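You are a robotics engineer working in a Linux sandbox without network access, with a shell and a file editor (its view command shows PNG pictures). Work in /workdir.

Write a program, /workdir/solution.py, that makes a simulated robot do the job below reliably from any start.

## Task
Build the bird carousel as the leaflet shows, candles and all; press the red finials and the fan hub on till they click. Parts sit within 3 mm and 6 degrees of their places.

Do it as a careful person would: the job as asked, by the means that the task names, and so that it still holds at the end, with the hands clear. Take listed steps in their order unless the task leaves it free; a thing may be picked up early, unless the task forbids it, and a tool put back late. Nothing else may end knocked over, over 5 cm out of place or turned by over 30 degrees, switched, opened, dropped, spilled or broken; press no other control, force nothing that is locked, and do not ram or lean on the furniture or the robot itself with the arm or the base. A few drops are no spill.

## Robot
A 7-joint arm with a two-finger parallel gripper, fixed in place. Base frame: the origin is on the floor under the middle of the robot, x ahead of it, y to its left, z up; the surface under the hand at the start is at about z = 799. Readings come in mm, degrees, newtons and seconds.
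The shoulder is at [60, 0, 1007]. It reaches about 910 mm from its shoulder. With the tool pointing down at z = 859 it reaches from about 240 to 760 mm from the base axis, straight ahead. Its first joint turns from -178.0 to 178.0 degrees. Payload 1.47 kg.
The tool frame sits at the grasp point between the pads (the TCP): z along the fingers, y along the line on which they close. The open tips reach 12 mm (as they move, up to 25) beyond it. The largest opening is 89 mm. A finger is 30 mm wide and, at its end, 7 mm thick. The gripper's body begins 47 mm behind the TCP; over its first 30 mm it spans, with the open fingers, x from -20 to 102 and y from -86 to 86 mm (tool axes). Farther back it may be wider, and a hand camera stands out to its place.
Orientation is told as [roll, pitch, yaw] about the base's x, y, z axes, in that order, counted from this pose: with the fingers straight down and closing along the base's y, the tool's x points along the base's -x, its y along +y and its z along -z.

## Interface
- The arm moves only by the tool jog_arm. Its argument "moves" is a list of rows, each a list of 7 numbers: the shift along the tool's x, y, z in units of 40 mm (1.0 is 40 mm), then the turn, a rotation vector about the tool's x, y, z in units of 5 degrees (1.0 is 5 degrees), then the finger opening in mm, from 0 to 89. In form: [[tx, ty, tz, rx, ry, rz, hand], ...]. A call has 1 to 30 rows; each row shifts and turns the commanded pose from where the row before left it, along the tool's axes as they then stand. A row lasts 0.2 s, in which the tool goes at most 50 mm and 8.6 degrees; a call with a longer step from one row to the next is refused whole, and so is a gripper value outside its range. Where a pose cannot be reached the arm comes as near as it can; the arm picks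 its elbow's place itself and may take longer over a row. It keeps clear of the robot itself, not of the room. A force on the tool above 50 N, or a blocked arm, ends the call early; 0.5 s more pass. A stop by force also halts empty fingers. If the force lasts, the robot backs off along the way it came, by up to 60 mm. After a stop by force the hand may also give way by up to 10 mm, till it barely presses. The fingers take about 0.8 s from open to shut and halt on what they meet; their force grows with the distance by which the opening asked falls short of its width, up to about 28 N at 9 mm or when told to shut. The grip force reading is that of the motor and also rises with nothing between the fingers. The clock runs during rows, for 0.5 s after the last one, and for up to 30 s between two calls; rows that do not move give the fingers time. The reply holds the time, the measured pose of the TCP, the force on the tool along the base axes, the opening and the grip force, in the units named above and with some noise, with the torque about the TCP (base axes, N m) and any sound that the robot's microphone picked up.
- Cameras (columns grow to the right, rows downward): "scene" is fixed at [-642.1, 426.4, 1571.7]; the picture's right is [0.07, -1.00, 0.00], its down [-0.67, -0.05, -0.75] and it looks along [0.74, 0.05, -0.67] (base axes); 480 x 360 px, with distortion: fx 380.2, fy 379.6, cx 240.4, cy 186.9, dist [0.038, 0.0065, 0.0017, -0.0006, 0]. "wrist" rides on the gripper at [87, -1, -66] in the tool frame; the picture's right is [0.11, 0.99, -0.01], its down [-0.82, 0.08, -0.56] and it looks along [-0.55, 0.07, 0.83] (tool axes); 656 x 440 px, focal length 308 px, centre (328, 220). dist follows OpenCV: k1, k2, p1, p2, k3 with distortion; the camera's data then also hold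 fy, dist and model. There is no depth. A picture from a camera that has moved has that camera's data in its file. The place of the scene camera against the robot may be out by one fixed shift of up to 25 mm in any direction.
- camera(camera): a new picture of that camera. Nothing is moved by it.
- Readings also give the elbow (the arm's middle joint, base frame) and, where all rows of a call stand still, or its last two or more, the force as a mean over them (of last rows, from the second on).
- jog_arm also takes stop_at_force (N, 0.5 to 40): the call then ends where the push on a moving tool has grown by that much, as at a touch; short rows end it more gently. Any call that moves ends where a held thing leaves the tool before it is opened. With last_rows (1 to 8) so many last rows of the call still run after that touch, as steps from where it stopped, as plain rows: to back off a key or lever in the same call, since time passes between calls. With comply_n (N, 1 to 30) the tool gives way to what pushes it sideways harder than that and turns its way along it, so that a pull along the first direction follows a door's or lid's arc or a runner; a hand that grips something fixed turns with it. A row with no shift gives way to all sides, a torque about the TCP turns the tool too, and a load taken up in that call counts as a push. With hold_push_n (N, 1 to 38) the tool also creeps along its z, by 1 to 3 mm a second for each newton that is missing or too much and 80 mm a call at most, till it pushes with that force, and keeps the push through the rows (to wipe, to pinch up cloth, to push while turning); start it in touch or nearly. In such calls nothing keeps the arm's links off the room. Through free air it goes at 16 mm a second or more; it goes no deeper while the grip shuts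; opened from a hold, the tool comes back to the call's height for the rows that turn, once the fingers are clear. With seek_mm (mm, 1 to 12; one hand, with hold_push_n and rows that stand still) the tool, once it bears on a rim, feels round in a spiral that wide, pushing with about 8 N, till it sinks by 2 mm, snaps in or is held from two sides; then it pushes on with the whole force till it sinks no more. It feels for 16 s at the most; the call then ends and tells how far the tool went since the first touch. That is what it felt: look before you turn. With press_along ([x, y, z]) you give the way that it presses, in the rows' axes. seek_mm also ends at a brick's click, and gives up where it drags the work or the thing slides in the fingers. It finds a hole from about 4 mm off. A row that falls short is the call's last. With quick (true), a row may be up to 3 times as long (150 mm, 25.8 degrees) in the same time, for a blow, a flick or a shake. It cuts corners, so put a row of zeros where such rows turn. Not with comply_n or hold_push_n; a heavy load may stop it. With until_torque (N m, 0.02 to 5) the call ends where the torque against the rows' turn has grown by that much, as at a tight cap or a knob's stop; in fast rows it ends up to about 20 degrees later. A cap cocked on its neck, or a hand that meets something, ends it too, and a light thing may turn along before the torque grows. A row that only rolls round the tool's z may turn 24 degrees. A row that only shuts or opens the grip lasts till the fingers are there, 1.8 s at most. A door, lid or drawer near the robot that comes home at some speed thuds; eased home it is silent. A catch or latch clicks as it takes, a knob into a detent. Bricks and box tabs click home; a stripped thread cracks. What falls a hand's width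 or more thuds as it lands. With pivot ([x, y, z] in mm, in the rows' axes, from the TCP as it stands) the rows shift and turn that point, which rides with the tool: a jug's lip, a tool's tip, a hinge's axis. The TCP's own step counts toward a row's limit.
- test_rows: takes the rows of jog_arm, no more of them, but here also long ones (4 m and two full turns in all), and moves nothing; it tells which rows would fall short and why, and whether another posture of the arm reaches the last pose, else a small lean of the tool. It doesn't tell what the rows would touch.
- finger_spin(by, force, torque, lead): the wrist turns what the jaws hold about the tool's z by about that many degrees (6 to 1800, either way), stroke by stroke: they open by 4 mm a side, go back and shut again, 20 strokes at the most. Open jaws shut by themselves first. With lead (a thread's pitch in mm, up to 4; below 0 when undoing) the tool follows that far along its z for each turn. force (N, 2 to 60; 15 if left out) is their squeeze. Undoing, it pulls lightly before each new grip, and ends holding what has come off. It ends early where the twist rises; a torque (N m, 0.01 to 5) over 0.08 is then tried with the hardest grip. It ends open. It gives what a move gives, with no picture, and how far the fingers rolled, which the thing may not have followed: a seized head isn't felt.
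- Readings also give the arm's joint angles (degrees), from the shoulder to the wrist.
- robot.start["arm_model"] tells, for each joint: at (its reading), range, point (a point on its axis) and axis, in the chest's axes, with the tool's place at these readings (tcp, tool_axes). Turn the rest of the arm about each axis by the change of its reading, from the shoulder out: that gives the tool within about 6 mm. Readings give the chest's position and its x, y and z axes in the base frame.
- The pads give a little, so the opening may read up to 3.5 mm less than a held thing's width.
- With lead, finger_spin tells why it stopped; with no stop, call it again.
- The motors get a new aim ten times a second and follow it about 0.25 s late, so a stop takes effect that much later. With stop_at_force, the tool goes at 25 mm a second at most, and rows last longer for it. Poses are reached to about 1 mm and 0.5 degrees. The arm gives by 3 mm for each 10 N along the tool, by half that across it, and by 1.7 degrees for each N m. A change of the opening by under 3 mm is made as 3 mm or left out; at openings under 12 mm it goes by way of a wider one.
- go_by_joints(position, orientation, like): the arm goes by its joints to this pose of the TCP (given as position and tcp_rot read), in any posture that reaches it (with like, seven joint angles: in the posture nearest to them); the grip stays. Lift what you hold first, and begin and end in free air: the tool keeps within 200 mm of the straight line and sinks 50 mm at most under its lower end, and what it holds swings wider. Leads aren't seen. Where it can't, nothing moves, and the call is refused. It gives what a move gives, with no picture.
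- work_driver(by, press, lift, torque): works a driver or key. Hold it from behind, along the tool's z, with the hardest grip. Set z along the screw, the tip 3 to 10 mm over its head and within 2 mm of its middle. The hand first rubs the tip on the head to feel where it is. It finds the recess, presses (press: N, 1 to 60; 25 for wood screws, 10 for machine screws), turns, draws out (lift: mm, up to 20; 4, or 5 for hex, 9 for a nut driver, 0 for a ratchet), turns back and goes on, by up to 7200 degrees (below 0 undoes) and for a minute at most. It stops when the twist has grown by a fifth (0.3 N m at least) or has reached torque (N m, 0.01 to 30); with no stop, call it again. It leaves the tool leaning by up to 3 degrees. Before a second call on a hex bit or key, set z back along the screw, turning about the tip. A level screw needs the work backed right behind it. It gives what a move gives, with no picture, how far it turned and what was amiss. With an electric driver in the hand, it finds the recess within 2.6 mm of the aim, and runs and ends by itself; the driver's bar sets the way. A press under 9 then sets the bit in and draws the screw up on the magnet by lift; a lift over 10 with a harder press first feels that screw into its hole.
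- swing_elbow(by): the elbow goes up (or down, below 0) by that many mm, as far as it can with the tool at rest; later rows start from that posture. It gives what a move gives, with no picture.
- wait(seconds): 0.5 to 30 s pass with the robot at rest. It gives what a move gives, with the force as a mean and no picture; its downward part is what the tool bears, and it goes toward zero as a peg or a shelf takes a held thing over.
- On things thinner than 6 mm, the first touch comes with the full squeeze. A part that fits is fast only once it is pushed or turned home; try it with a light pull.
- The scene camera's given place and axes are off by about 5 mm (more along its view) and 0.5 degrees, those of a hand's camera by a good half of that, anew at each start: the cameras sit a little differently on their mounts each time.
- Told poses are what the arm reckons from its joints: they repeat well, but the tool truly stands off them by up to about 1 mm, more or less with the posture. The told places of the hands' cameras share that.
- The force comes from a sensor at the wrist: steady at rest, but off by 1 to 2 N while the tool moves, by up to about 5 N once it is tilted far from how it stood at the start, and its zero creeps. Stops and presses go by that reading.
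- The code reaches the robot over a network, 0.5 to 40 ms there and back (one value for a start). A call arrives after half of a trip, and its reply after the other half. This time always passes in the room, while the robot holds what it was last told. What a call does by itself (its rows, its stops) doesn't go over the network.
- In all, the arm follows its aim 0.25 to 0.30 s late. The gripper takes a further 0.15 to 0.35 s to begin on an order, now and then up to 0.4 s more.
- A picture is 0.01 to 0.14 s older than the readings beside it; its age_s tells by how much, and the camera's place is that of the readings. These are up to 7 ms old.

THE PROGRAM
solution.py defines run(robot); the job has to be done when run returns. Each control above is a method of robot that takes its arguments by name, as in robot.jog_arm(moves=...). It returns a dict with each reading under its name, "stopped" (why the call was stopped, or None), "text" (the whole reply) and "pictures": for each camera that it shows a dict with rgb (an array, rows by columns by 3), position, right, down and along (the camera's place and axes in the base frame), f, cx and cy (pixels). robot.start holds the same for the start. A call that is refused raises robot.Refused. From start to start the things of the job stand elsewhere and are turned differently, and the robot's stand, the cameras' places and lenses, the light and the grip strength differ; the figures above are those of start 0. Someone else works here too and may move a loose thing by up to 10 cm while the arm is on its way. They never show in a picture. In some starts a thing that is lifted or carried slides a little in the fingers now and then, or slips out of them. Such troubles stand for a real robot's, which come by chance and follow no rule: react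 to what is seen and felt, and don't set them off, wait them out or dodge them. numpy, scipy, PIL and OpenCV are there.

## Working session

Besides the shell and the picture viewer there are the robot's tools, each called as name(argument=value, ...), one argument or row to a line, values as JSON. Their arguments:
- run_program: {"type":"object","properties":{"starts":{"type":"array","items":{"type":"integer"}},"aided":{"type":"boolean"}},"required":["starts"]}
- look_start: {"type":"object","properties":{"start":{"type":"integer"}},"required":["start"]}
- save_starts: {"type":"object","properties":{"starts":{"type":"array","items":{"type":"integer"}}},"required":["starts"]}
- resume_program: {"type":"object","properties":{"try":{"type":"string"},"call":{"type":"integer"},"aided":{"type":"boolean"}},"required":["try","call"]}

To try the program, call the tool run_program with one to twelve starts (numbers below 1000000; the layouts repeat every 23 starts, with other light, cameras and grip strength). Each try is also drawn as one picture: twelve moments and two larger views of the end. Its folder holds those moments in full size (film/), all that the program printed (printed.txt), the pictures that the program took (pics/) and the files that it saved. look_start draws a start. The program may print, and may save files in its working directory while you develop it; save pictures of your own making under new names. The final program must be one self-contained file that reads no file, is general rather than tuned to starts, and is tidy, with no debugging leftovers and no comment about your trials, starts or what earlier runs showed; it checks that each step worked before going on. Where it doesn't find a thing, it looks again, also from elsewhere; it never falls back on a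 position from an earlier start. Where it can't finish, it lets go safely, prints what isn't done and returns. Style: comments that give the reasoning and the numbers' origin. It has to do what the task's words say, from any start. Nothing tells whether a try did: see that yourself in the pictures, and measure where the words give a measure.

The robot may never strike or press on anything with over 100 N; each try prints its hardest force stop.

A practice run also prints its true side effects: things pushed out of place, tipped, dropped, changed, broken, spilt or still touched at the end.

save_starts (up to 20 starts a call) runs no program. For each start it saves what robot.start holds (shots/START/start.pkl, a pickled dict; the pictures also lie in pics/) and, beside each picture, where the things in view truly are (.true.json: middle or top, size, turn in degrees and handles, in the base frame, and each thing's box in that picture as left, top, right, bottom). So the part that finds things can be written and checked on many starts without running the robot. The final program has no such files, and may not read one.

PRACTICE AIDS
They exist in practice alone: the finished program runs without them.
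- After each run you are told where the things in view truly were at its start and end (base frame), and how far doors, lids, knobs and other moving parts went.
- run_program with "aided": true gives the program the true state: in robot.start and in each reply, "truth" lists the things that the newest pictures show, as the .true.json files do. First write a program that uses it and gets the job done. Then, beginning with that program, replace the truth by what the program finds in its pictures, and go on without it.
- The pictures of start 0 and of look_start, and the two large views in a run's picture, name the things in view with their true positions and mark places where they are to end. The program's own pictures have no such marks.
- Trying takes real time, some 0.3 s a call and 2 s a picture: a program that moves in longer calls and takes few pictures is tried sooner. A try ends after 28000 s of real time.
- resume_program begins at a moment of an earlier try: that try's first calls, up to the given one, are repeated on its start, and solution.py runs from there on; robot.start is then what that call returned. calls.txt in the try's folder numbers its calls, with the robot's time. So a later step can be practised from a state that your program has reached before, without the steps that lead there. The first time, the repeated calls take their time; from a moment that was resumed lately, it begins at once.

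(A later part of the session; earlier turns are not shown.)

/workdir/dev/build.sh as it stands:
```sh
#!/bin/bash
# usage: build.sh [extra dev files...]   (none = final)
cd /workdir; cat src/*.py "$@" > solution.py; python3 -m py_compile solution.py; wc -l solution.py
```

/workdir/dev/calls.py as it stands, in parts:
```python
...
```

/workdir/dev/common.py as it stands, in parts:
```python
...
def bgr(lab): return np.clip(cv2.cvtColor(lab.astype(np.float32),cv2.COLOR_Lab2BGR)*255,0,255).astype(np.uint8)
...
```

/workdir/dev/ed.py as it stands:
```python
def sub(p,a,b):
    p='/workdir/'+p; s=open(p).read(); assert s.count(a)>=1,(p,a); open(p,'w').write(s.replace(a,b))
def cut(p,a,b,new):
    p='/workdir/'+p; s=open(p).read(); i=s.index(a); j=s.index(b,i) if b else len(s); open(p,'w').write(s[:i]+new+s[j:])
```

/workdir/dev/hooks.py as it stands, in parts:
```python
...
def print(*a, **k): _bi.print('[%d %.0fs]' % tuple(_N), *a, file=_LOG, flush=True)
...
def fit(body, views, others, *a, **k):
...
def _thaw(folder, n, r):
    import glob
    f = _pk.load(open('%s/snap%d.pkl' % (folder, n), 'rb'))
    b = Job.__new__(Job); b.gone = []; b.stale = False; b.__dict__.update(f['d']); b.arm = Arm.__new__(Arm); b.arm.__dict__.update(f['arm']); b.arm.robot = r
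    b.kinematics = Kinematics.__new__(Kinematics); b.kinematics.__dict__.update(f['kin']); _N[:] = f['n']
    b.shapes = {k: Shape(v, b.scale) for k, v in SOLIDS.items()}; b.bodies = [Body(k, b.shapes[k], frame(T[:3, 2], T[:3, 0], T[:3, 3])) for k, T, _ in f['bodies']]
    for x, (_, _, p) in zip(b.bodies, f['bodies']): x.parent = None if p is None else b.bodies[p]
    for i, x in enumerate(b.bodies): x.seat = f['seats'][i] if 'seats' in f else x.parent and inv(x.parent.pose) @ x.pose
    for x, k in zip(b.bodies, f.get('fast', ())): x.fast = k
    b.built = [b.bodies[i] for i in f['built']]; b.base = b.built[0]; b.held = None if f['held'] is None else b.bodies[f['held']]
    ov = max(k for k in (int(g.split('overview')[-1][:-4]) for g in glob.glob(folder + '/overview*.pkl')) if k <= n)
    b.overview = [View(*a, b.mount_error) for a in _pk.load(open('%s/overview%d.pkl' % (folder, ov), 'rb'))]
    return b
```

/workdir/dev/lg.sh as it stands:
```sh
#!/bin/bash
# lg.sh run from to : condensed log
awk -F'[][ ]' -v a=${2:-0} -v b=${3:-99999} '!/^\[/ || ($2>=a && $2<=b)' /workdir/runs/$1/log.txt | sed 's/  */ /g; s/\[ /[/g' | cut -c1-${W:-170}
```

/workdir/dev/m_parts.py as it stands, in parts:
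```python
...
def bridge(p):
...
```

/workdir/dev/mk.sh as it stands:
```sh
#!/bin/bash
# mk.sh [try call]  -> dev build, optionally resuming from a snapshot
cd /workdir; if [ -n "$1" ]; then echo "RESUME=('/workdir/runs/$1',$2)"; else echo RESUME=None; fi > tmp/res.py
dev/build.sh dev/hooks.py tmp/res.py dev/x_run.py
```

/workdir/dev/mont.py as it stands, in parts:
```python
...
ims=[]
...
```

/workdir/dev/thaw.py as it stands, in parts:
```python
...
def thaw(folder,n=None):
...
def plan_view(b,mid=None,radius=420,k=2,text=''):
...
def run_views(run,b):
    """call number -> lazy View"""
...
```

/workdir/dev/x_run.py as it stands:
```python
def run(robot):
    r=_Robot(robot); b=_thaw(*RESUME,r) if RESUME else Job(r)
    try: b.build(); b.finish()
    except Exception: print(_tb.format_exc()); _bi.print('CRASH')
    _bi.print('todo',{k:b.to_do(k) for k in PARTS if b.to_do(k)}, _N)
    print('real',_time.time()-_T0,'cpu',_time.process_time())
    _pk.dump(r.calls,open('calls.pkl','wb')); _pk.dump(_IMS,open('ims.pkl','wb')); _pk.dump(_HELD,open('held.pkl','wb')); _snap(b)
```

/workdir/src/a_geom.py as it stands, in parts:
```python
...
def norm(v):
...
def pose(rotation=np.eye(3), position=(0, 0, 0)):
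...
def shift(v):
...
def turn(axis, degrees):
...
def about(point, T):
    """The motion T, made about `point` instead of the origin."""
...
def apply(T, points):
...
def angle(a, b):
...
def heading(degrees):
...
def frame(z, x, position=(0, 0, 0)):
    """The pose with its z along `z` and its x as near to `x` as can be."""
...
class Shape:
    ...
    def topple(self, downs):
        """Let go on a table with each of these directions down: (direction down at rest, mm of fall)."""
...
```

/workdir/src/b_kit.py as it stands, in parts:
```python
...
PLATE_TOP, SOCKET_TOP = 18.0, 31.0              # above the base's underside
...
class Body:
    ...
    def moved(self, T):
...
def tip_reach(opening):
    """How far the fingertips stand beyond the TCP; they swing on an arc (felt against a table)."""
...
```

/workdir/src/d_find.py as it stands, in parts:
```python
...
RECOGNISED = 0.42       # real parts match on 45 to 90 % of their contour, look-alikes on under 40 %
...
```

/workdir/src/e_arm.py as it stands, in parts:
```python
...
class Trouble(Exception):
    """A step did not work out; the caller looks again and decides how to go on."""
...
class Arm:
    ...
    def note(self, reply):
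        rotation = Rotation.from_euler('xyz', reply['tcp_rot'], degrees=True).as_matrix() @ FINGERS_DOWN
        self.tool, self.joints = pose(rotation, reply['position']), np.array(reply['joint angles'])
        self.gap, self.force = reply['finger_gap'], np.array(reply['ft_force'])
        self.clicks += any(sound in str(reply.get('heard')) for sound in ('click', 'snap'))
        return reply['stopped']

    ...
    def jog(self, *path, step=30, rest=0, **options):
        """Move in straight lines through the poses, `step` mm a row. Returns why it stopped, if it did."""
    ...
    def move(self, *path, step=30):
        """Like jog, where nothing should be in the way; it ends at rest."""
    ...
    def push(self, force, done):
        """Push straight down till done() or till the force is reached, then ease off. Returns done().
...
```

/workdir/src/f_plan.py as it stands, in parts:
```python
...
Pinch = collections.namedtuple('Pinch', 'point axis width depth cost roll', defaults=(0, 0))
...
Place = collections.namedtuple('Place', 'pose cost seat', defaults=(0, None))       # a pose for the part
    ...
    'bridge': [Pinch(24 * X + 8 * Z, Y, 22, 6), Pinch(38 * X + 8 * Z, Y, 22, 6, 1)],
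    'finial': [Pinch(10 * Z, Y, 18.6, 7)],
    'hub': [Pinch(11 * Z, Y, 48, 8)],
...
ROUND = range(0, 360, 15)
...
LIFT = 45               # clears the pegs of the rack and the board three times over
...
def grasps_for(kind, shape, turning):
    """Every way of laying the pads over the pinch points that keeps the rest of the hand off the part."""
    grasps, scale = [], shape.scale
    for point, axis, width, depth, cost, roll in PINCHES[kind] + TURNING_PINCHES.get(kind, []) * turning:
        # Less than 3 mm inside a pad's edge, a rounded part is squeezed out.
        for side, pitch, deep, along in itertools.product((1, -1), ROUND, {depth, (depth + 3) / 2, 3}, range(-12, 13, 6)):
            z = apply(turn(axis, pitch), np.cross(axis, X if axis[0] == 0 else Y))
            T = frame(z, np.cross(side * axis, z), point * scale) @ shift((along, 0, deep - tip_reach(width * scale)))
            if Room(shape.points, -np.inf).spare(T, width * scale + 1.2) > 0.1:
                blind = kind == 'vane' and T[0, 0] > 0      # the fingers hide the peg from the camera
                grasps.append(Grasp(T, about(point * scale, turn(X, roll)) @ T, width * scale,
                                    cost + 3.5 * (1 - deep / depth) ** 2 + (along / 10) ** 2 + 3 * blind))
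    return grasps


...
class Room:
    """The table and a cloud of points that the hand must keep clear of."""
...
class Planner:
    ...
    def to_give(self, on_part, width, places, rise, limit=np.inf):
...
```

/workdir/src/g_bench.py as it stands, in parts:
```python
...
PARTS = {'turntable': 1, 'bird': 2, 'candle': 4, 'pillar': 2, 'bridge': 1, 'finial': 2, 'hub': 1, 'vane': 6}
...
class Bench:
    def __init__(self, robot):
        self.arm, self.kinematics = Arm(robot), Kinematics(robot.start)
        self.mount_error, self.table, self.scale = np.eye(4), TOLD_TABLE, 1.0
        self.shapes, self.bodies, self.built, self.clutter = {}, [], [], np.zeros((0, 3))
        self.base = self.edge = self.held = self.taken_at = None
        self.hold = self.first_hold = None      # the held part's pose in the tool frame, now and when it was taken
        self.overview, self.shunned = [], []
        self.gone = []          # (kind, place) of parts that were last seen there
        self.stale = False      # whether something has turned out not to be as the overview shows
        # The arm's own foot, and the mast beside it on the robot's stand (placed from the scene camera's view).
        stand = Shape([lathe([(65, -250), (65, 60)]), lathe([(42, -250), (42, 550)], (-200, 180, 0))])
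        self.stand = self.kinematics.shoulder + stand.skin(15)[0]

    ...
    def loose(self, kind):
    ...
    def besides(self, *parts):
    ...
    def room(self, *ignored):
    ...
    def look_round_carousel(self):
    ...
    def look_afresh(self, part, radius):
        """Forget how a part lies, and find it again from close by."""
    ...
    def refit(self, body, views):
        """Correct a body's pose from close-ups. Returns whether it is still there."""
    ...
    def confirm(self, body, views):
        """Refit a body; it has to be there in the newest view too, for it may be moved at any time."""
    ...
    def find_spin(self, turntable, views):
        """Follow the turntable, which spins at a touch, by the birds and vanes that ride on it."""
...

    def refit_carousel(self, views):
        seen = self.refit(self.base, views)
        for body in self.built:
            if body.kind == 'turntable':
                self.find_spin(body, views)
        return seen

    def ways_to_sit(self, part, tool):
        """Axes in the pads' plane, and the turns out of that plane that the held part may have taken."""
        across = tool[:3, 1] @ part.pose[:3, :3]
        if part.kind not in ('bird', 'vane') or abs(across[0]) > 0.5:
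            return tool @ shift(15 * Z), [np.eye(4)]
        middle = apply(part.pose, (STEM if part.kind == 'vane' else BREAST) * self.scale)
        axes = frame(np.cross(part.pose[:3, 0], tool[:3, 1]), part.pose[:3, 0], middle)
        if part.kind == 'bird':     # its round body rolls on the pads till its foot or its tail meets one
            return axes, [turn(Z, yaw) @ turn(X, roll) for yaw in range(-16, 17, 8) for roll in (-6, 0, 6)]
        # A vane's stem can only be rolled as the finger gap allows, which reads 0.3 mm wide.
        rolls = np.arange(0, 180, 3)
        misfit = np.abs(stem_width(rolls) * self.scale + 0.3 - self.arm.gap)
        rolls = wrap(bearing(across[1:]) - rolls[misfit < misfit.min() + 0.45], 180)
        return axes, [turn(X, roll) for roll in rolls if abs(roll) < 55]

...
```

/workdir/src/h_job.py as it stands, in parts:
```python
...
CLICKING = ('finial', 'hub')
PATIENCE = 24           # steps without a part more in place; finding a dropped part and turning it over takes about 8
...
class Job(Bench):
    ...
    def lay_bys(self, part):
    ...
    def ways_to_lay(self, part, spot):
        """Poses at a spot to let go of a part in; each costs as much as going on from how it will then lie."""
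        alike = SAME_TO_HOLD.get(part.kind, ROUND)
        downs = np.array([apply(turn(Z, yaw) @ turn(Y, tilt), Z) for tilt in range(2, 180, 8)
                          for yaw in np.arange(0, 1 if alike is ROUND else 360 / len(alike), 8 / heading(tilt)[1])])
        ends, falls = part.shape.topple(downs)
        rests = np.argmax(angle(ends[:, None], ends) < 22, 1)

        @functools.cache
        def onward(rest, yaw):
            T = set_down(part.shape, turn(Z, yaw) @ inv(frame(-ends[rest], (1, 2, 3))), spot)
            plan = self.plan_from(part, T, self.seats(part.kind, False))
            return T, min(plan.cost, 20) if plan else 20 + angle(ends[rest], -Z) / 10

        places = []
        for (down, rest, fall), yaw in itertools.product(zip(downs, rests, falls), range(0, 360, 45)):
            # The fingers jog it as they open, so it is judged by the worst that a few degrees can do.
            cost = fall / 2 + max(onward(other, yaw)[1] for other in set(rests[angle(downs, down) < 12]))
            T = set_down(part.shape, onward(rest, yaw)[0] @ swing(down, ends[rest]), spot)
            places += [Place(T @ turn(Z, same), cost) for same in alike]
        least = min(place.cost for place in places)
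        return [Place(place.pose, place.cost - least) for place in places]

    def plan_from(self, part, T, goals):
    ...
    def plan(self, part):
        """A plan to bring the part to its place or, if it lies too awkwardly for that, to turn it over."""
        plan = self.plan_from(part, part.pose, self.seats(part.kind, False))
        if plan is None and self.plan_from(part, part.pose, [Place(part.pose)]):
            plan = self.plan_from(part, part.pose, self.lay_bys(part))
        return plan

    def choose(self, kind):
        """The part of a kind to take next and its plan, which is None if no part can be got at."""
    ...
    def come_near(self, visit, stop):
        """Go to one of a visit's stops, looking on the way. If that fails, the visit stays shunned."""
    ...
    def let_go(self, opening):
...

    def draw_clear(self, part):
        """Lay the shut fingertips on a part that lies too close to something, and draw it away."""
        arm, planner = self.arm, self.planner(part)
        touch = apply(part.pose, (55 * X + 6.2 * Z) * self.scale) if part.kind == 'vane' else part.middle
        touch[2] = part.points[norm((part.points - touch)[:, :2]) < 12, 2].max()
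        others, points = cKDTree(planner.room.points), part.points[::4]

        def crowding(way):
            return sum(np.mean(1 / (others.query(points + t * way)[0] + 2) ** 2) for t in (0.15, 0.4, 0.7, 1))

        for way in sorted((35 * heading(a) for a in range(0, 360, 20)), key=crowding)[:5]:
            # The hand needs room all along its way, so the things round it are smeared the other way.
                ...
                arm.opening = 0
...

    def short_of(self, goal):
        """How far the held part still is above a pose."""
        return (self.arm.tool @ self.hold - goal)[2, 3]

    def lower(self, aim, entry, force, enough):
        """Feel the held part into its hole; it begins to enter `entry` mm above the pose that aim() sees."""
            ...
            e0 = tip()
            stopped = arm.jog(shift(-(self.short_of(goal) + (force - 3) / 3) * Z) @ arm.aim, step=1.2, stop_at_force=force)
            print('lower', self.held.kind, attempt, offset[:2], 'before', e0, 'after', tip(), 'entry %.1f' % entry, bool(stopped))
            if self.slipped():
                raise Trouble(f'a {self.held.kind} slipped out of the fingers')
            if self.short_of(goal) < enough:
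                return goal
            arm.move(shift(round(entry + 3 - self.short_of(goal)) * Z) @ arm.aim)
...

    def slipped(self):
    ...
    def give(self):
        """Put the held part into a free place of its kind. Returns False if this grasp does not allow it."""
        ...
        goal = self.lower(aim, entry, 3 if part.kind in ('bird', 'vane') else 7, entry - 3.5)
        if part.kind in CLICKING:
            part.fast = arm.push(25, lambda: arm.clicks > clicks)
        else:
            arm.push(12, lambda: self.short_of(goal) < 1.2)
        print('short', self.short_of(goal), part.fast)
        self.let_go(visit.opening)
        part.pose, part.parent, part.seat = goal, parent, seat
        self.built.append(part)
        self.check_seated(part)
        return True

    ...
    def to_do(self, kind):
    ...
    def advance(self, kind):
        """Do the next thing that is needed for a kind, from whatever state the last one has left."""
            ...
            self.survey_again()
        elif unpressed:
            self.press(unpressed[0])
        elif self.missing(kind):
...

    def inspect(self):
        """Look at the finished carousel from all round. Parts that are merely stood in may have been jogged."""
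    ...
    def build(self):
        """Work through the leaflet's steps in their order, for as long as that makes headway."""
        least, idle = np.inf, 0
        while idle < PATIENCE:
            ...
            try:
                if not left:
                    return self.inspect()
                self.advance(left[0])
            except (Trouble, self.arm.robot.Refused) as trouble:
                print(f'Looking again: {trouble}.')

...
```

```bash
cd /workdir && cat dev/pic.sh; python3 dev/calls.py 024_start2 820 834 | cut -c1-170; python3 - <<'EOF'
exec(open('/workdir/dev/thaw.py').read())
b=thaw('024_start8',-1)
p=b.loose('vane')[0]
a=plan_view(b,p.middle,130,3,'8')
b=thaw('024_start2',-1)
cams,get=run_views('024_start2',b)
print([c for c in cams if 800<c<846])
ims=[a]+[cv2.resize(bgr(get(n).lab)[::-1,::-1],None,fx=.89,fy=.89) for n in (810,)]
H=max(i.shape[0] for i in ims)
cv2.imwrite('/workdir/tmp/m.png',np.hstack([np.pad(i,((0,H-i.shape[0]),(0,0),(0,0))) for i in ims]))
EOF
```

```text
#!/bin/bash
# pic.sh run call... : montage of the wrist pictures taken at those (log) call numbers
cd /workdir; r=$1; shift
python3 dev/mont.py $(python3 - $r "$@" <<'P'
import pickle,sys,glob
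C=[c[0] for c in pickle.load(open('runs/%s/calls.pkl'%sys.argv[1],'rb')) if c[1]=='camera']
F=sorted(glob.glob('runs/%s/pics/*wrist.png'%sys.argv[1]),key=lambda f:int(f.split('/')[-1].split('_')[0]))[-len(C):]
print(*[F[min(range(len(C)),key=lambda i:abs(C[i]-int(n)))] for n in sys.argv[2:]])
P
) -c ${C:-2} -r -s ${S:-1}
820 jog r1 [ 0. 0. 0. -0. -0. 0.] pos[602.7, 126.6, 997.1] rot[-50.3, 9.4, 110.4] J[ 22. -2. 0. 138. 48. -10. 37.] F[-0.2, 0.6, 0.6] g6.0
821 go_ r1 [ 29. -1. -1. 139. 65. -21. 7.] pos[586.2, 114.7, 992.1] rot[-48.2, 27.6, 116.3] J[ 22. -1. 6. 140. 64. -21. 7.] F[0.1, 1.2, 0.9] g6.0
822 jog r1 [ 0. 0. 0. 0. -0. -0.] pos[586.0, 114.3, 991.6] rot[-48.2, 27.6, 116.3] J[ 22. -1. 6. 140. 64. -21. 8.] F[0.1, 1.2, 0.9] g6.0
823 go_ r1 [ 39. 1. 0. 145. 86. -48. -46.] pos[507.5, 63.4, 980.4] rot[6.9, 58.2, 166.6] J[ 26. 0. 13. 145. 86. -48. -46.] F[0.2, 1.7, 1.2] g5.7
824 jog r1 [ 0. -0. 0. -0. -0. 0.] pos[507.8, 63.4, 980.2] rot[6.7, 58.2, 166.5] J[ 26. 1. 13. 145. 86. -48. -46.] F[0.1, 1.5, 1.0] g5.7
825 jog r5 [-87.1 -6.3 53.5 0. -0.1 -0.1] pos[506.6, 63.4, 876.7] rot[6.9, 57.9, 166.9] J[ 26. 19. 12. 152. 64. -57. -16.] F[0.2, 1.4, 1.3] g5.7
826 jog r3 [-31.4 -2.4 19.4 0. 0. 0. ] pos[506.7, 63.1, 840.4] rot[6.9, 58.0, 166.8] J[ 25. 27. 10. 151. 58. -61. -9.] F[0.0, 1.4, 1.4] g5.7
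827 jog r7 [-6.8 -0.5 4.2 0. 0. 0. ] pos[506.9, 63.8, 832.5] rot[7.1, 58.0, 167.1] J[ 25. 29. 10. 151. 57. -62. -8.] F[0.2, 2.0, 2.6] g6.0
828 jog r3 [-0. 0. -0. 0. 0. 0.] pos[506.9, 63.8, 832.5] rot[7.1, 58.0, 167.1] J[ 25. 29. 10. 151. 57. -62. -8.] F[0.0, 1.4, 1.3] g14.1
829 jog r8 [ -0. 0. -65. 0. 0. 0.] pos[455.3, 83.7, 866.7] rot[7.1, 58.0, 167.1] J[ 31. 20. 16. 157. 70. -62. -11.] F[0.4, 1.3, 1.3] g14.1
830 jog r3 [ 27.5 2.2 -18. 0.1 -0. -0.2] pos[454.2, 84.0, 899.6] rot[7.0, 58.0, 167.1] J[ 31. 12. 18. 157. 77. -58. -19.] F[0.1, 1.3, 1.1] g14.1
831 go_ r1 [ 16. 1. 8. 150. 60. -17. -43.] pos[530.9, 71.7, 888.9] rot[1.8, 40.4, -176.2] J[ 17. 0. 7. 150. 60. -17. -43.] F[0.3, 0.7, 1.0] g14.1
832 jog r1 [ 0. 0. -0. -0. -0. -0.] pos[530.9, 71.3, 888.7] rot[1.7, 40.5, -176.2] J[ 17. 0. 7. 150. 59. -17. -42.] F[0.3, 0.6, 0.8] g14.1
833 go_ r1 [ -0. -10. 0. 143. 43. 24. -67.] pos[535.7, 16.8, 936.3] rot[0.1, 32.9, -150.1] J[ 0. -10. -0. 143. 43. 23. -67.] F[0.3, 0.3, 0.1] g14.1
834 jog r1 [-0. -0. 0. 0. 0. -0.] pos[535.4, 17.3, 936.1] rot[0.1, 32.9, -150.2] J[ 0. -10. -0. 143. 43. 23. -66.] F[0.4, 0.3, 0.2] g14.1
[804, 806, 810, 837, 841, 845]
```

View /workdir/tmp/m.png

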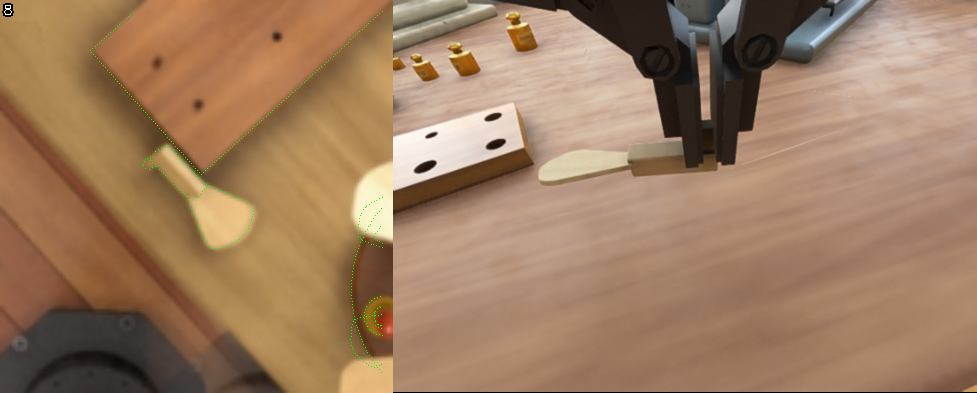

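```bash
cd /workdir && cat dev/common.py | head -20; ls runs/024_start2/snap*.pkl | tr '\n' ' ' | sed 's#runs/024_start2/##g'; python3 - <<'EOF'
exec(open('/workdir/dev/thaw.py').read())
b=thaw('024_start2',788)
p=[v for v in b.loose('vane') if v.pose[2,2]<0][0]
def rp(T): return 'roll %.0f pitch %.0f'%(np.degrees(np.arctan2(T[2,1],T[2,2])),-np.degrees(np.arcsin(T[2,0])))
pl=b.plan(p); T=pl.give.place.pose
print(rp(p.pose),'->',rp(T),pl.give.place.cost)
e,f=p.shape.topple(-T[2:3,:3]); print(rp(np.vstack([X,X,-e[0]])),f)
L=b.lay_bys(p)
import collections
best=collections.defaultdict(lambda:99)
for l in L:
    r=int(round(np.degrees(np.arctan2(l.pose[2,1],l.pose[2,2]))/10)*10); best[r]=min(best[r],l.cost)
print({k:round(best[k],1) for k in sorted(best)})
for pitch in (-12,-8,-4,0):
    D=np.array([-(turn(Y,pitch)@turn(X,r))[2,:3] for r in range(-150,-90,5)]); e,f=p.shape.topple(D)
    print(pitch,[int(np.degrees(np.arctan2(-x[1],-x[2]))) for x in e])
EOF
```

```text
import os
os.environ.setdefault('OMP_NUM_THREADS','1'); os.environ.setdefault('OPENBLAS_NUM_THREADS','1')
import sys,json,pickle,glob,time
for _f in sorted(glob.glob('/workdir/src/*.py')): exec(compile(open(_f).read(),_f,'exec'))
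np.set_printoptions(suppress=True,precision=2,linewidth=160)
R0=np.diag([-1.,1,-1])
def toolpose(r): return pose(Rotation.from_euler('xyz',r['tcp_rot'],degrees=True).as_matrix()@R0,r['position'])
def grid(ims,cols,out):
    H=max(i.shape[0] for i in ims);W=max(i.shape[1] for i in ims)
    ims=[np.dstack([i]*3) if i.ndim==2 else i for i in ims]
    ims=[np.pad(np.clip(i,0,255).astype(np.uint8),((0,H-i.shape[0]),(0,W-i.shape[1]),(0,0))) for i in ims]
    while len(ims)%cols: ims.append(ims[0]*0)
    cv2.imwrite(out,np.vstack([np.hstack(ims[i:i+cols]) for i in range(0,len(ims),cols)]))
def bgr(lab): return np.clip(cv2.cvtColor(lab.astype(np.float32),cv2.COLOR_Lab2BGR)*255,0,255).astype(np.uint8)
def label(im,t,at=(3,14)):
    cv2.putText(im,t,at,0,0.45,(0,0,0),3); cv2.putText(im,t,at,0,0.45,(255,255,255),1); return im
def overlay(view,bodies,others=(),size=400,text='',pad=12):
    U=[view.project(apply(b.pose,view.contour(b,[o for o in others if o is not b])[0])) for b in bodies]
    uv=np.vstack(U)
    if len(uv)<2: uv=np.array([[0,0],[656,440.]])
snap1020.pkl snap1049.pkl snap1071.pkl snap1100.pkl snap1122.pkl snap1151.pkl snap1173.pkl snap1202.pkl snap121.pkl snap1224.pkl snap1253.pkl snap1275.pkl snap1304.pkl snap1356.pkl snap159.pkl snap191.pkl snap217.pkl snap243.pkl snap269.pkl snap298.pkl snap322.pkl snap347.pkl snap373.pkl snap393.pkl snap415.pkl snap442.pkl snap462.pkl snap492.pkl snap498.pkl snap526.pkl snap538.pkl snap548.pkl snap570.pkl snap607.pkl snap616.pkl snap62.pkl snap644.pkl snap653.pkl snap692.pkl snap713.pkl snap737.pkl snap759.pkl snap788.pkl snap810.pkl snap845.pkl snap867.pkl snap88.pkl snap896.pkl snap918.pkl snap947.pkl snap969.pkl snap98.pkl snap998.pkl roll 169 pitch -0 -> roll -122 pitch -4 5.982843731091339
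roll -81 pitch -9 [6.69]
{-180: np.float64(41.9), -170: np.float64(34.3), -160: np.float64(33.0), -150: np.float64(36.1), -140: np.float64(35.9), -130: np.float64(34.5), -120: np.float64(4.3), -110: np.float64(3.7), -100: np.float64(4.4), -90: np.float64(2.8), -80: np.float64(3.1), -70: np.float64(3.7), -60: np.float64(3.6), -50: np.float64(2.7), -40: np.float64(0.0), -30: np.float64(0.0), -20: np.float64(0.6), -10: np.float64(0.6), 0: np.float64(2.2), 10: np.float64(2.4), 20: np.float64(2.6), 30: np.float64(4.5), 40: np.float64(2.2), 50: np.float64(4.8), 60: np.float64(3.8), 70: np.float64(2.8), 80: np.float64(2.0), 90: np.float64(1.8), 100: np.float64(31.1), 110: np.float64(30.6), 120: np.float64(30.4), 130: np.float64(29.6), 140: np.float64(32.8), 150: np.float64(32.9), 160: np.float64(33.2), 170: np.float64(33.3), 180: np.float64(33.6)}
-12 [165, 165, 166, 165, -80, -81, -80, -80, -80, -80, -80, -80]
-8 [165, 165, 166, 165, -80, -80, -80, -80, -80, -80, -80, -80]
-4 [166, 165, 165, 166, -80, -80, -80, -80, -80, -80, -80, -80]
0 [166, 165, 166, 166, -80, -80, -80, -80, -80, -80, -80, -80]
```

```bash
cd /workdir && cat > tmp/e.py <<'EOF'
exec(open('/workdir/dev/ed.py').read())
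sub('src/e_arm.py','''        self.clicks += any(sound in str(reply.get('heard')) for sound in ('click', 'snap'))
''','''        heard = str(reply.get('heard'))         # a push fit that comes off again pops
        self.clicks += heard.count('click') + heard.count('snap') - heard.count('pop')
''')
sub('src/f_plan.py','''        for side, pitch, deep, along in itertools.product((1, -1), ROUND, {depth, (depth + 3) / 2, 3}, range(-12, 13, 6)):
''','''        for side, pitch, deep, along in itertools.product((1, -1), ROUND, {depth, (depth + 3) / 2, 3},
                                                          (0, -5, 5, -9, 9, -12, 12)):
''')
sub('src/f_plan.py','(along / 10) ** 2','abs(along / 8.5) ** 3')
sub('src/g_bench.py','''        self.stale = False      # whether''','''        self.lean = 0           # degrees by which the carousel's frame has been seen to lean
        self.idle = 0           # steps since the last one that put a part in its place
        self.stale = False      # whether''')
cut('src/g_bench.py','    def refit_carousel','    def ways_to_sit','''    def leaned(self, degrees):
        """The motion of all that stands on the base, leaning about the line through the pillars' feet."""
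        return about(apply(self.base.pose, SOCKET_TOP * self.scale * Z), turn(self.base.pose[:3, 0], degrees))

    def find_lean(self, bridge, views):
        """The pillars have so much play that a touch can leave the frame leaning by 6 degrees."""
        proper = self.base.pose @ bridge.seat
        matches = {lean: fit(bridge.moved(self.leaned(lean) @ proper), views, self.besides(bridge),
                             (0.7, 2, 0.5, 0.2, 0.2, 1), proper)[1] for lean in (0, -6, 6)}
        matches[0] = max(matches[0] + 0.15, RECOGNISED)
        self.lean = max(matches, key=matches.get)
        if self.lean:
            raise Trouble('the carousel leans')

    def refit_carousel(self, views):
        self.refit(self.base, views)
        for body in reversed(self.built):
            if body.kind == 'bridge':
                self.find_lean(body, views)
            elif body.kind == 'turntable':
                self.find_spin(body, views)

''')
sub('src/h_job.py','''            # The fingers jog it as they open, so it is judged by the worst that a few degrees can do.
            cost = fall / 2 + max(onward(other, yaw)[1] for other in set(rests[angle(downs, down) < 12]))
''','''            # The fingers jog it as they open and it may swing on past a shallow rest, so it is judged by
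            # the worst that some degrees either way can do; the more of them, the longer this has gone on.
            near = (angle(downs, down) < 20 + self.idle) | (angle(downs, ends[rest]) < 12)
            cost = fall / 2 + max(onward(other, yaw)[1] for other in set(rests[near]))
''')
cut('src/h_job.py','    def draw_clear','    def short_of','''    def drag(self, body, touch, way):
        """Lay the shut fingertips on a point of a body and draw it along. Returns False if there is no room."""
        arm, planner = self.arm, self.planner(body)
        # The hand needs room all along its way, so the things round it are smeared the other way.
        planner.room = Room(np.vstack([planner.room.points - t * way for t in (0, 0.3, 0.7, 1)]), self.table)
        places = [Place(shift(touch + 3 * Z) @ turn(Z, yaw) @ turn(axis, lean)) for yaw in ROUND
                  for axis, lean in ((X, 0), (X, 20), (X, -20), (Y, -15))]
        visit = planner.to_give(frame(-Z, X, tip_reach(0) * Z), 0, places, LIFT)
        if visit is None:
            return False
        arm.opening = 0
        self.confirm(body, self.come_near(visit, 2))
        arm.move(shift(10 * Z) @ visit.stops[0], step=8)
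        arm.jog(shift(-8 * Z) @ visit.stops[0], step=1.2, stop_at_force=2)
        print('drag touch', (arm.tool - visit.stops[0])[:3, 3], way)
        arm.jog(shift(-Z) @ arm.tool, shift(way - Z) @ arm.tool, step=3, stop_at_force=10)
        print('drag end', (arm.tool - visit.stops[0])[:3, 3], arm.force)
        arm.move(shift(LIFT * Z) @ arm.tool, step=8)
        return True

    def draw_clear(self, part):
        """Draw a part away from what it lies too close to, but not towards the table's edge."""
        touch = apply(part.pose, (55 * X + 6.2 * Z) * self.scale) if part.kind == 'vane' else part.middle
        touch[2] = part.points[norm((part.points - touch)[:, :2]) < 12, 2].max()
        others, points = cKDTree(self.room(part).points), part.points[::4]

        def inland(way):
            return apply(inv(self.edge), points + way)[:, 0].min()

        def crowding(way):
            return sum(np.mean(1 / (others.query(points + t * way)[0] + 2) ** 2) for t in (0.15, 0.4, 0.7, 1))

        ways = [length * heading(a) for length in (20, 40) for a in ROUND]
        ways = sorted((way for way in ways if inland(way) > min(20, inland(0))), key=crowding)
        if not any(self.drag(part, touch, way) for way in ways[:8]):
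            self.stale = True
            raise Trouble(f'the hand cannot get at a {part.kind}')
        self.look_afresh(part, 70)

    def straighten(self):
        """Draw the top of the leaning carousel back over the middle of its base."""
        points = np.vstack([body.points for body in self.built])
        top = self.base.middle
        top[2] = points[norm((points - top)[:, :2]) < 16, 2].max()
        touch, self.lean = apply(self.leaned(self.lean), top), 0
        if not self.drag(self.base, touch, top - touch):
            raise Trouble('the hand cannot get at the carousel')
        self.refit_carousel(self.look_round_carousel())

''')
sub('src/h_job.py','''            if self.slipped():
                raise Trouble(f'a {self.held.kind} slipped out of the fingers')
            if self.short_of(goal) < enough:
''','''            if self.short_of(goal) < enough:
''')
cut('src/h_job.py','    def short_of','    def lower','''    def short_of(self, goal):
        """How far the held part still is above a pose. One that has slipped may have dropped right in."""
        return -np.inf if self.slipped() else (self.arm.tool @ self.hold - goal)[2, 3]

''')
sub('src/h_job.py','''            stopped = arm.jog(shift(-(self.short_of(goal) + (force - 3) / 3) * Z) @ arm.aim, step=1.2, stop_at_force=force)
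''','''            stopped = arm.jog(shift(-(entry + 2 + force / 3) * Z) @ arm.aim, step=1.2, stop_at_force=force)
''')
cut('src/h_job.py','        if part.kind in CLICKING:\n            part.fast','        self.built.append(part)','''        if part.kind in CLICKING:
            # The pads hold about 16 N. A tighter fit slides in them, and is pressed from above afterwards.
            arm.push(25, lambda: arm.clicks > clicks or self.short_of(goal) < -0.5)
        else:
            arm.push(12, lambda: self.short_of(goal) < 1.2)
        print('short', self.short_of(goal))
        self.let_go(visit.opening)
        part.pose, part.parent, part.seat, part.fast = goal, parent, seat, part.kind in CLICKING and arm.clicks > clicks
''')
cut('src/h_job.py','        least, idle = np.inf, 0','            try:\n                if not left','''        least = np.inf
        while self.idle < PATIENCE:
            left = [kind for kind in PARTS for _ in range(self.to_do(kind))]
            least, self.idle = min(least, len(left)), 0 if len(left) < least else self.idle + 1
''')
sub('src/h_job.py','''                if not left:
                    return self.inspect()
                self.advance(left[0])
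''','''                if not left and not self.lean:
                    return self.inspect()
                self.advance(left[0] if left else None)
''')
sub('src/h_job.py','''        elif unpressed:
''','''        elif self.lean:
            self.straighten()
        elif unpressed:
''')
for f in ('dev/hooks.py','dev/thaw.py'): sub(f,'b.stale = False;','b.stale = False; b.lean = b.idle = 0; b.taken_at = None;')
EOF
python3 tmp/e.py && cat dev/t_plan.py
```

```text
exec(open('/workdir/dev/thaw.py').read())
cv2.setNumThreads(1)
def job_for(s):
    d=pickle.load(open(f'shots/{s}/start.pkl','rb'))
    class R: start=d; camera=lambda s,**k:d
    b=Job(R()); views,th=survey(s); sc,err,L=pickle.load(open(f'tmp/found{s}.pkl','rb'))
    for v in views: v.correct(err)
    b.scale=sc; b.shapes={k:Shape(v,sc) for k,v in SOLIDS.items()}; b.bodies=[Body(a,b.shapes[a],T) for a,T in L]; b.base=b.bodies[0]; b.built=[b.base]; b.table=b.base.pose[2,3]
    b.edge=find_table_edge(views,b.base.pose[:3,3],b.on_table(b.kinematics.shoulder)); b.clutter=find_clutter(views,b.edge,b.bodies); b.overview=views
    return b
if __name__=='__main__':
  kinds=os.environ.get('K','').split(',')
  for s in map(int,sys.argv[1:]):
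    b=job_for(s); line=''; t0=time.time()
    for k in PARTS:
        if kinds==[''] or k in kinds: line+=' | '+k[:3]
        for p in sorted(b.all_of(k),key=lambda p:p.pose[2,2]):
            r=None
            if kinds==[''] or k in kinds:
                t=time.time(); r=b.plan(p); t=time.time()-t
                if p.pose[2,2]<.99 and k=='vane': line+=' r%.0f:'%np.degrees(np.arctan2(p.pose[2,1],p.pose[2,2]))
                if r: line+=' %.1f(%s%.1f;%.0f,%.0f)'%(r.cost,'t%.0f '%(bearing(r.grasp.pose[1:3,1])%180) if k=='vane' and abs(r.grasp.pose[2,1])>.1 else '',r.grasp.cost,angle(r.take.stops[0][:3,2],-Z),angle(r.give.stops[0][:3,2],-Z))
                else: line+=' NONE'
                if r and not r.give.place.seat: T=r.give.place.pose; line+='ASIDE[w%.0f r%.0f p%.0f]'%(r.grasp.width/b.scale,np.degrees(np.arctan2(T[2,1],T[2,2])),-np.degrees(np.arcsin(T[2,0])))
                if t>4: line+='<%.0fs>'%t
            par,seat=r.give.place.seat if r and r.give.place.seat else b.seats(k)[0].seat
            p.pose=par.pose@seat; b.built.append(p)
    print(s,'%.0fs'%(time.time()-t0),line,flush=True)
```

```bash
cd /workdir && grep -n "def straighten\|def find_lean\|def drag\|heard.count" src/*.py; (K=bird,finial timeout 550 python3 dev/t_plan.py 0 1 2 3 4 5 6 7 8 9 10 11 > tmp/p1.txt 2>&1 & K=bird,finial timeout 550 python3 dev/t_plan.py 12 13 14 15 16 17 18 19 20 21 22 > tmp/p2.txt 2>&1; wait); cat tmp/p1.txt tmp/p2.txt | sed 's/ASIDE\[[^]]*\]/A/g'
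```

```text
src/e_arm.py:86:        self.clicks += heard.count('click') + heard.count('snap') - heard.count('pop')
src/g_bench.py:350:    def find_lean(self, bridge, views):
src/h_job.py:170:    def drag(self, body, touch, way):
src/h_job.py:209:    def straighten(self):
0 17s  | bir 6.7(1.6;30,30)<5s> 5.9(2.7;30,30)<4s> | fin 5.6(1.5;0,90)<5s> 6.2(1.5;0,90)
1 11s  | bir 3.7(1.6;30,30) 12.1(4.4;30,30) | fin 5.2(1.2;0,90)<4s> 5.2(1.2;0,90)
2 72s  | bir 4.9(1.6;30,30) 0.3(0.0;0,2)A<61s> | fin 6.0(1.2;0,90)<5s> 6.1(1.2;0,90)
3 13s  | bir 6.6(0.2;45,45)<6s> 3.8(1.6;30,30) | fin 5.2(1.2;0,90) 5.1(1.2;0,90)
4 60s  | bir 0.1(0.0;1,2)A<49s> 5.5(1.6;30,30) | fin 5.0(1.2;0,90)<5s> 5.5(1.2;0,90)
5 13s  | bir 5.9(0.6;45,45) 10.8(4.4;30,30) | fin 5.0(1.2;0,90)<5s> 5.1(1.2;0,90)
6 90s  | bir 4.5(1.6;30,30)<4s> 0.2(0.0;0,2)A<73s> | fin 6.0(1.2;0,90)<7s> 6.3(1.2;0,90)<5s>
7 78s  | bir 0.9(0.0;0,2)A<67s> 5.9(2.7;30,30) | fin 6.7(1.2;0,90)<6s> 8.3(1.2;0,90)
8 70s  | bir 0.4(0.0;0,2)A<61s> 6.8(3.2;30,30) | fin 5.4(1.2;0,90)<5s> 5.6(1.2;0,90)
9 70s  | bir 0.3(0.0;0,2)A<61s> 6.4(4.4;30,30) | fin 5.4(1.2;0,90) 5.7(1.2;0,90)
10 12s  | bir 9.9(1.6;30,30) 7.9(1.6;30,30) | fin 9.6(2.3;15,90) 5.5(1.5;0,90)
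11 17s  | bir 6.3(2.7;30,30)<5s> 9.4(1.6;30,30) | fin 5.5(1.5;0,90)<5s> 6.3(1.2;0,90)
12 153s  | bir 1.4(1.0;11,9)A<77s> 0.1(0.0;0,2)A<69s> | fin 5.3(1.2;0,90) 7.3(1.5;0,90)<4s>
13 87s  | bir 0.0(0.0;0,2)A<74s> 5.8(1.6;30,30)<5s> | fin 6.6(1.2;0,90)<5s> 5.6(1.2;0,90)
14 75s  | bir 4.5(1.6;30,30) 0.0(0.0;0,2)A<66s> | fin 8.3(2.3;15,90) 6.0(1.2;0,90)
15 17s  | bir 6.8(4.4;30,30)<5s> 10.8(4.4;30,30) | fin 6.3(1.2;0,90)<5s> 6.2(1.2;0,90)
16 16s  | bir 6.0(1.6;29,30)<4s> 7.6(1.6;30,30) | fin 5.1(1.2;0,90)<5s> 5.0(1.2;0,90)
17 16s  | bir 6.6(1.6;30,30)<5s> 6.0(1.6;30,30)<4s> | fin 5.6(1.2;0,90)<5s> 5.6(1.2;0,90)
18 14s  | bir 6.7(3.2;30,30)<5s> 7.8(1.6;30,30)<5s> | fin 8.1(2.3;15,90) 5.5(1.2;0,90)
19 81s  | bir 1.2(0.0;1,2)A<71s> 9.3(1.6;30,30) | fin 6.0(1.2;0,90)<6s> 5.5(1.5;0,90)
20 17s  | bir 5.9(1.6;30,30)<5s> 8.3(2.7;30,30) | fin 10.1(2.3;60,30)<6s> 6.0(1.2;0,90)
21 29s  | bir 8.0(2.7;30,30)<4s> 7.4(4.4;30,30)<6s> | fin 6.3(1.2;0,90)<7s> 13.0(3.1;0,90)<12s>
22 14s  | bir 8.5(1.6;30,30)<5s> 8.7(3.2;30,30) | fin 6.4(1.2;0,90) 6.5(1.2;0,90)
```

```bash
cd /workdir && cat > tmp/e.py <<'EOF'
exec(open('/workdir/dev/ed.py').read())
sub('src/f_plan.py',"Pinch(10 * Z, Y, 18.6, 7)","Pinch(12.5 * Z, Y, 18.6, 7)")
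sub('src/f_plan.py',"cost + 3.5 * (1 - deep","cost + 5.5 * (1 - deep")
cut('src/h_job.py','        if plan is None and self.plan_from(part','        return plan\n\n    def choose','''        # A round bird at the very edge of the pads could pop out; turned first, it can mostly be held better.
        poor = plan is None or (part.kind == 'bird' and plan.grasp.cost > 2.2 and not self.idle)
        if poor and self.plan_from(part, part.pose, [Place(part.pose)]):
            plan = self.plan_from(part, part.pose, self.lay_bys(part)) or plan
''')
EOF
python3 tmp/e.py && dev/mk.sh 024_start7 461
```

```text
2176 solution.py
```

resume_program(
  try="024_start7",
  call=461,
  aided=true,
)

```text
start 7: the program ran to its end; ended at 1539 s after 531 calls; force stops 5, the hardest at 85 N; side effects: carousel finial0 is still touched; picture: runs/025_start7/film.png
truly, at the start (base frame, mm): carousel turntable middle [424.0, 158.0, 873.0], turned -133.0 degrees; little blue bird middle [615.0, 214.0, 825.0], turned 180.0 degrees; little blue bird middle [721.0, 77.0, 825.0], turned -140.0 degrees; turned pillar middle [541.0, 168.0, 871.0], turned 95.0 degrees; turned pillar middle [572.0, 135.0, 871.0], turned 38.0 degrees; bridge bar middle [451.0, 47.0, 812.0], turned 124.0 degrees; fan vane middle [90.0, 318.0, 813.0], turned 119.0 degrees; fan vane middle [174.0, 526.0, 827.0], turned 130.0 degrees; fan vane middle [140.0, 358.0, 827.0], turned -50.0 degrees; fan vane middle [191.0, 402.0, 827.0], turned -50.0 degrees; fan vane middle [273.0, 460.0, 813.0], turned 53.0 degrees; little red candle middle [509.0, 137.0, 838.0], turned -130.0 degrees; little red candle middle [539.0, 104.0, 838.0], turned 58.0 degrees; little red candle middle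 [570.0, 72.0, 838.0], turned 33.0 degrees; little red candle middle [602.0, 102.0, 838.0], turned -164.0 degrees; red finial middle [687.0, 179.0, 816.0], turned -45.0 degrees
truly, at the end (base frame, mm): carousel turntable middle [361.0, 292.0, 896.0], turned 107.0 degrees; little blue bird middle [386.0, 300.0, 866.0], turned 105.0 degrees; little blue bird middle [335.0, 283.0, 866.0], turned -75.0 degrees; turned pillar middle [645.0, -145.0, 816.0], turned -177.0 degrees; turned pillar middle [766.0, -149.0, 816.0], turned 1.0 degrees; bridge bar middle [706.0, -194.0, 818.0], turned -1.0 degrees; fan vane middle [174.0, 526.0, 827.0], turned 130.0 degrees; fan vane middle [191.0, 402.0, 827.0], turned -50.0 degrees; fan vane middle [273.0, 460.0, 813.0], turned 53.0 degrees; little red candle middle [305.0, 319.0, 851.0], turned 170.0 degrees; little red candle middle [325.0, 242.0, 851.0], turned 74.0 degrees; little red candle middle [396.0, 342.0, 851.0], turned 168.0 degrees; little red candle middle [416.0, 266.0, 851.0], turned -166.0 degrees; red finial middle [654.0, -85.0, 1124.0], turned 42.0 degrees; red finial middle [766.0, -211.0, 817.0], turned 132.0 degrees; fan hub middle [341.0, 132.0, 816.0], turned -150.0 degrees
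todo {'finial': 1, 'hub': 1, 'vane': 6} [992, 1539.3]
```

```bash
cd /workdir && W=150 dev/lg.sh 025_start7 | grep -E 'TROUBLE|Traceback|INSPECT|heard|drag|took|search|lower|press|seated|short' | head -50
```

```text
[469 708s] took finial gap 17.2 width 17.4 off [0.1 0.46 -0.28]
[478 716s] TROUBLE a bridge is not where it was
[500 773s] search finial r60 0.9s ['0.85 [601. -58. 819.] t0']
[536 815s] took finial gap 17.2 width 17.4 off [0.33 -0.29 -1.39]
[545 825s] TROUBLE a bridge is not where it was
[567 882s] search finial r60 0.6s ['0.81 [641. -80. 819.] t0']
[602 924s] took finial gap 17.2 width 17.4 off [0.57 0.84 0.49]
[611 932s] TROUBLE a bridge is not where it was
[633 988s] search finial r60 0.7s ['0.82 [641. -80. 819.] t0']
[668 1027s] took finial gap 17.6 width 17.4 off [0.46 0.25 -0.15]
[677 1036s] TROUBLE a bridge is not where it was
[699 1092s] search finial r60 0.6s ['0.83 [639. -80. 819.] t0']
[736 1136s] took finial gap 17.2 width 17.4 off [0.15 0.03 0.17]
[745 1144s] TROUBLE a bridge is not where it was
[767 1201s] search finial r60 0.5s ['0.83 [600. -60. 819.] t0']
[804 1243s] took finial gap 17.2 width 17.4 off [0.24 -0.14 -0.99]
[813 1252s] TROUBLE the carousel leans
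[835 1309s] search finial r60 0.7s ['0.82 [640. -82. 819.] t0']
[843 1324s] drag touch [0.43 0.54 -4.84] [-13.14 -3.37 0.71]
[844 1326s] drag end [-12.87 -3.06 -4.84] [-0.2 0. 1.3]
[872 1361s] took finial gap 17.2 width 17.4 off [0.75 -0.41 -0.59]
[885 1378s] lower finial 0 [0. 0.] before [-0.2 -0.29 11.93] after [0.3 0.61 8.13] entry 8.4 True
[890 1383s] lower finial 1 [0. 0.] before [-0.29 -0.01 10.83] after [0.77 0.83 7.34] entry 8.4 True
[895 1389s] lower finial 2 [1. 0.] before [1.01 0.11 11.22] after [1.6 -0.44 7.22] entry 8.4 True
[898 1393s] lower finial 3 [0.5 0.87] before [0.46 0.57 11.13] after [0.19 1.54 7.43] entry 8.4 True
[903 1400s] lower finial 4 [-0.5 0.87] before [-0.49 0.59 11.03] after [1.06 1.27 7.34] entry 8.4 True
[908 1406s] lower finial 5 [-1. 0.] before [-0.48 0.01 11.83] after [0.11 0.61 7.53] entry 8.4 True
[912 1411s] lower finial 6 [-0.5 -0.87] before [-0.47 -0.73 11.93] after [-0.34 -0.36 6.63] entry 8.4 True
[917 1418s] lower finial 7 [0.5 -0.87] before [-0.21 -1.14 11.65] after [-0.03 0.05 1.15] entry 8.4 False
[923 1423s] short -2.5495993857417716
[926 1427s] seated finial [-2.29 -0.93 0.1 ] [0. -0.05 0. ]
[934 1437s] press touch [0.09 0.71 -1.08]
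[941 1442s] TEXT jog_arm heard: snap
[942 1444s] press end [-0.01 0.11 -1.98]
[944 1445s] seated finial [2.9 -1.64 0.05] [-0. -0.03 0. ]
[949 1451s] seated finial [3.16 -1.78 -0.03] [-0. 0.02 0. ]
[953 1457s] seated finial [3.15 -1.88 -0.02] [-0.01 0.07 0. ]
[957 1463s] seated finial [2.95 -1.75 -0.41] [-0.03 0.1 0. ]
[957 1463s] TROUBLE a finial did not stay in its place
[965 1475s] took finial gap 17.6 width 17.4 off [-0.07 -0.04 -1.17]
[974 1486s] TROUBLE a bridge is not where it was
[978 1523s] TEXT jog_arm heard: pop, pop | stopped in row 6: the force on the tool passed its limit at 60 N (the readings are from after the stop); th
[978 1523s] TROUBLE stopped in row 6: the force on the tool passed its limit at 60 N (the readings are from after the stop); the commanded pose is now
[979 1525s] TEXT go_by_joints heard: snap
[981 1526s] TROUBLE stopped in row 2: the force on the tool passed its limit at 79 N (the readings are from after the stop); the commanded pose is now
[984 1530s] TROUBLE stopped in row 2: the force on the tool passed its limit at 78 N (the readings are from after the stop); the commanded pose is now
[987 1533s] TROUBLE stopped in row 2: the force on the tool passed its limit at 85 N (the readings are from after the stop); the commanded pose is now
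[990 1536s] TROUBLE stopped in row 2: the force on the tool passed its limit at 61 N (the readings are from after the stop); the commanded pose is now
[991 1538s] TEXT jog_arm heard: thud
```

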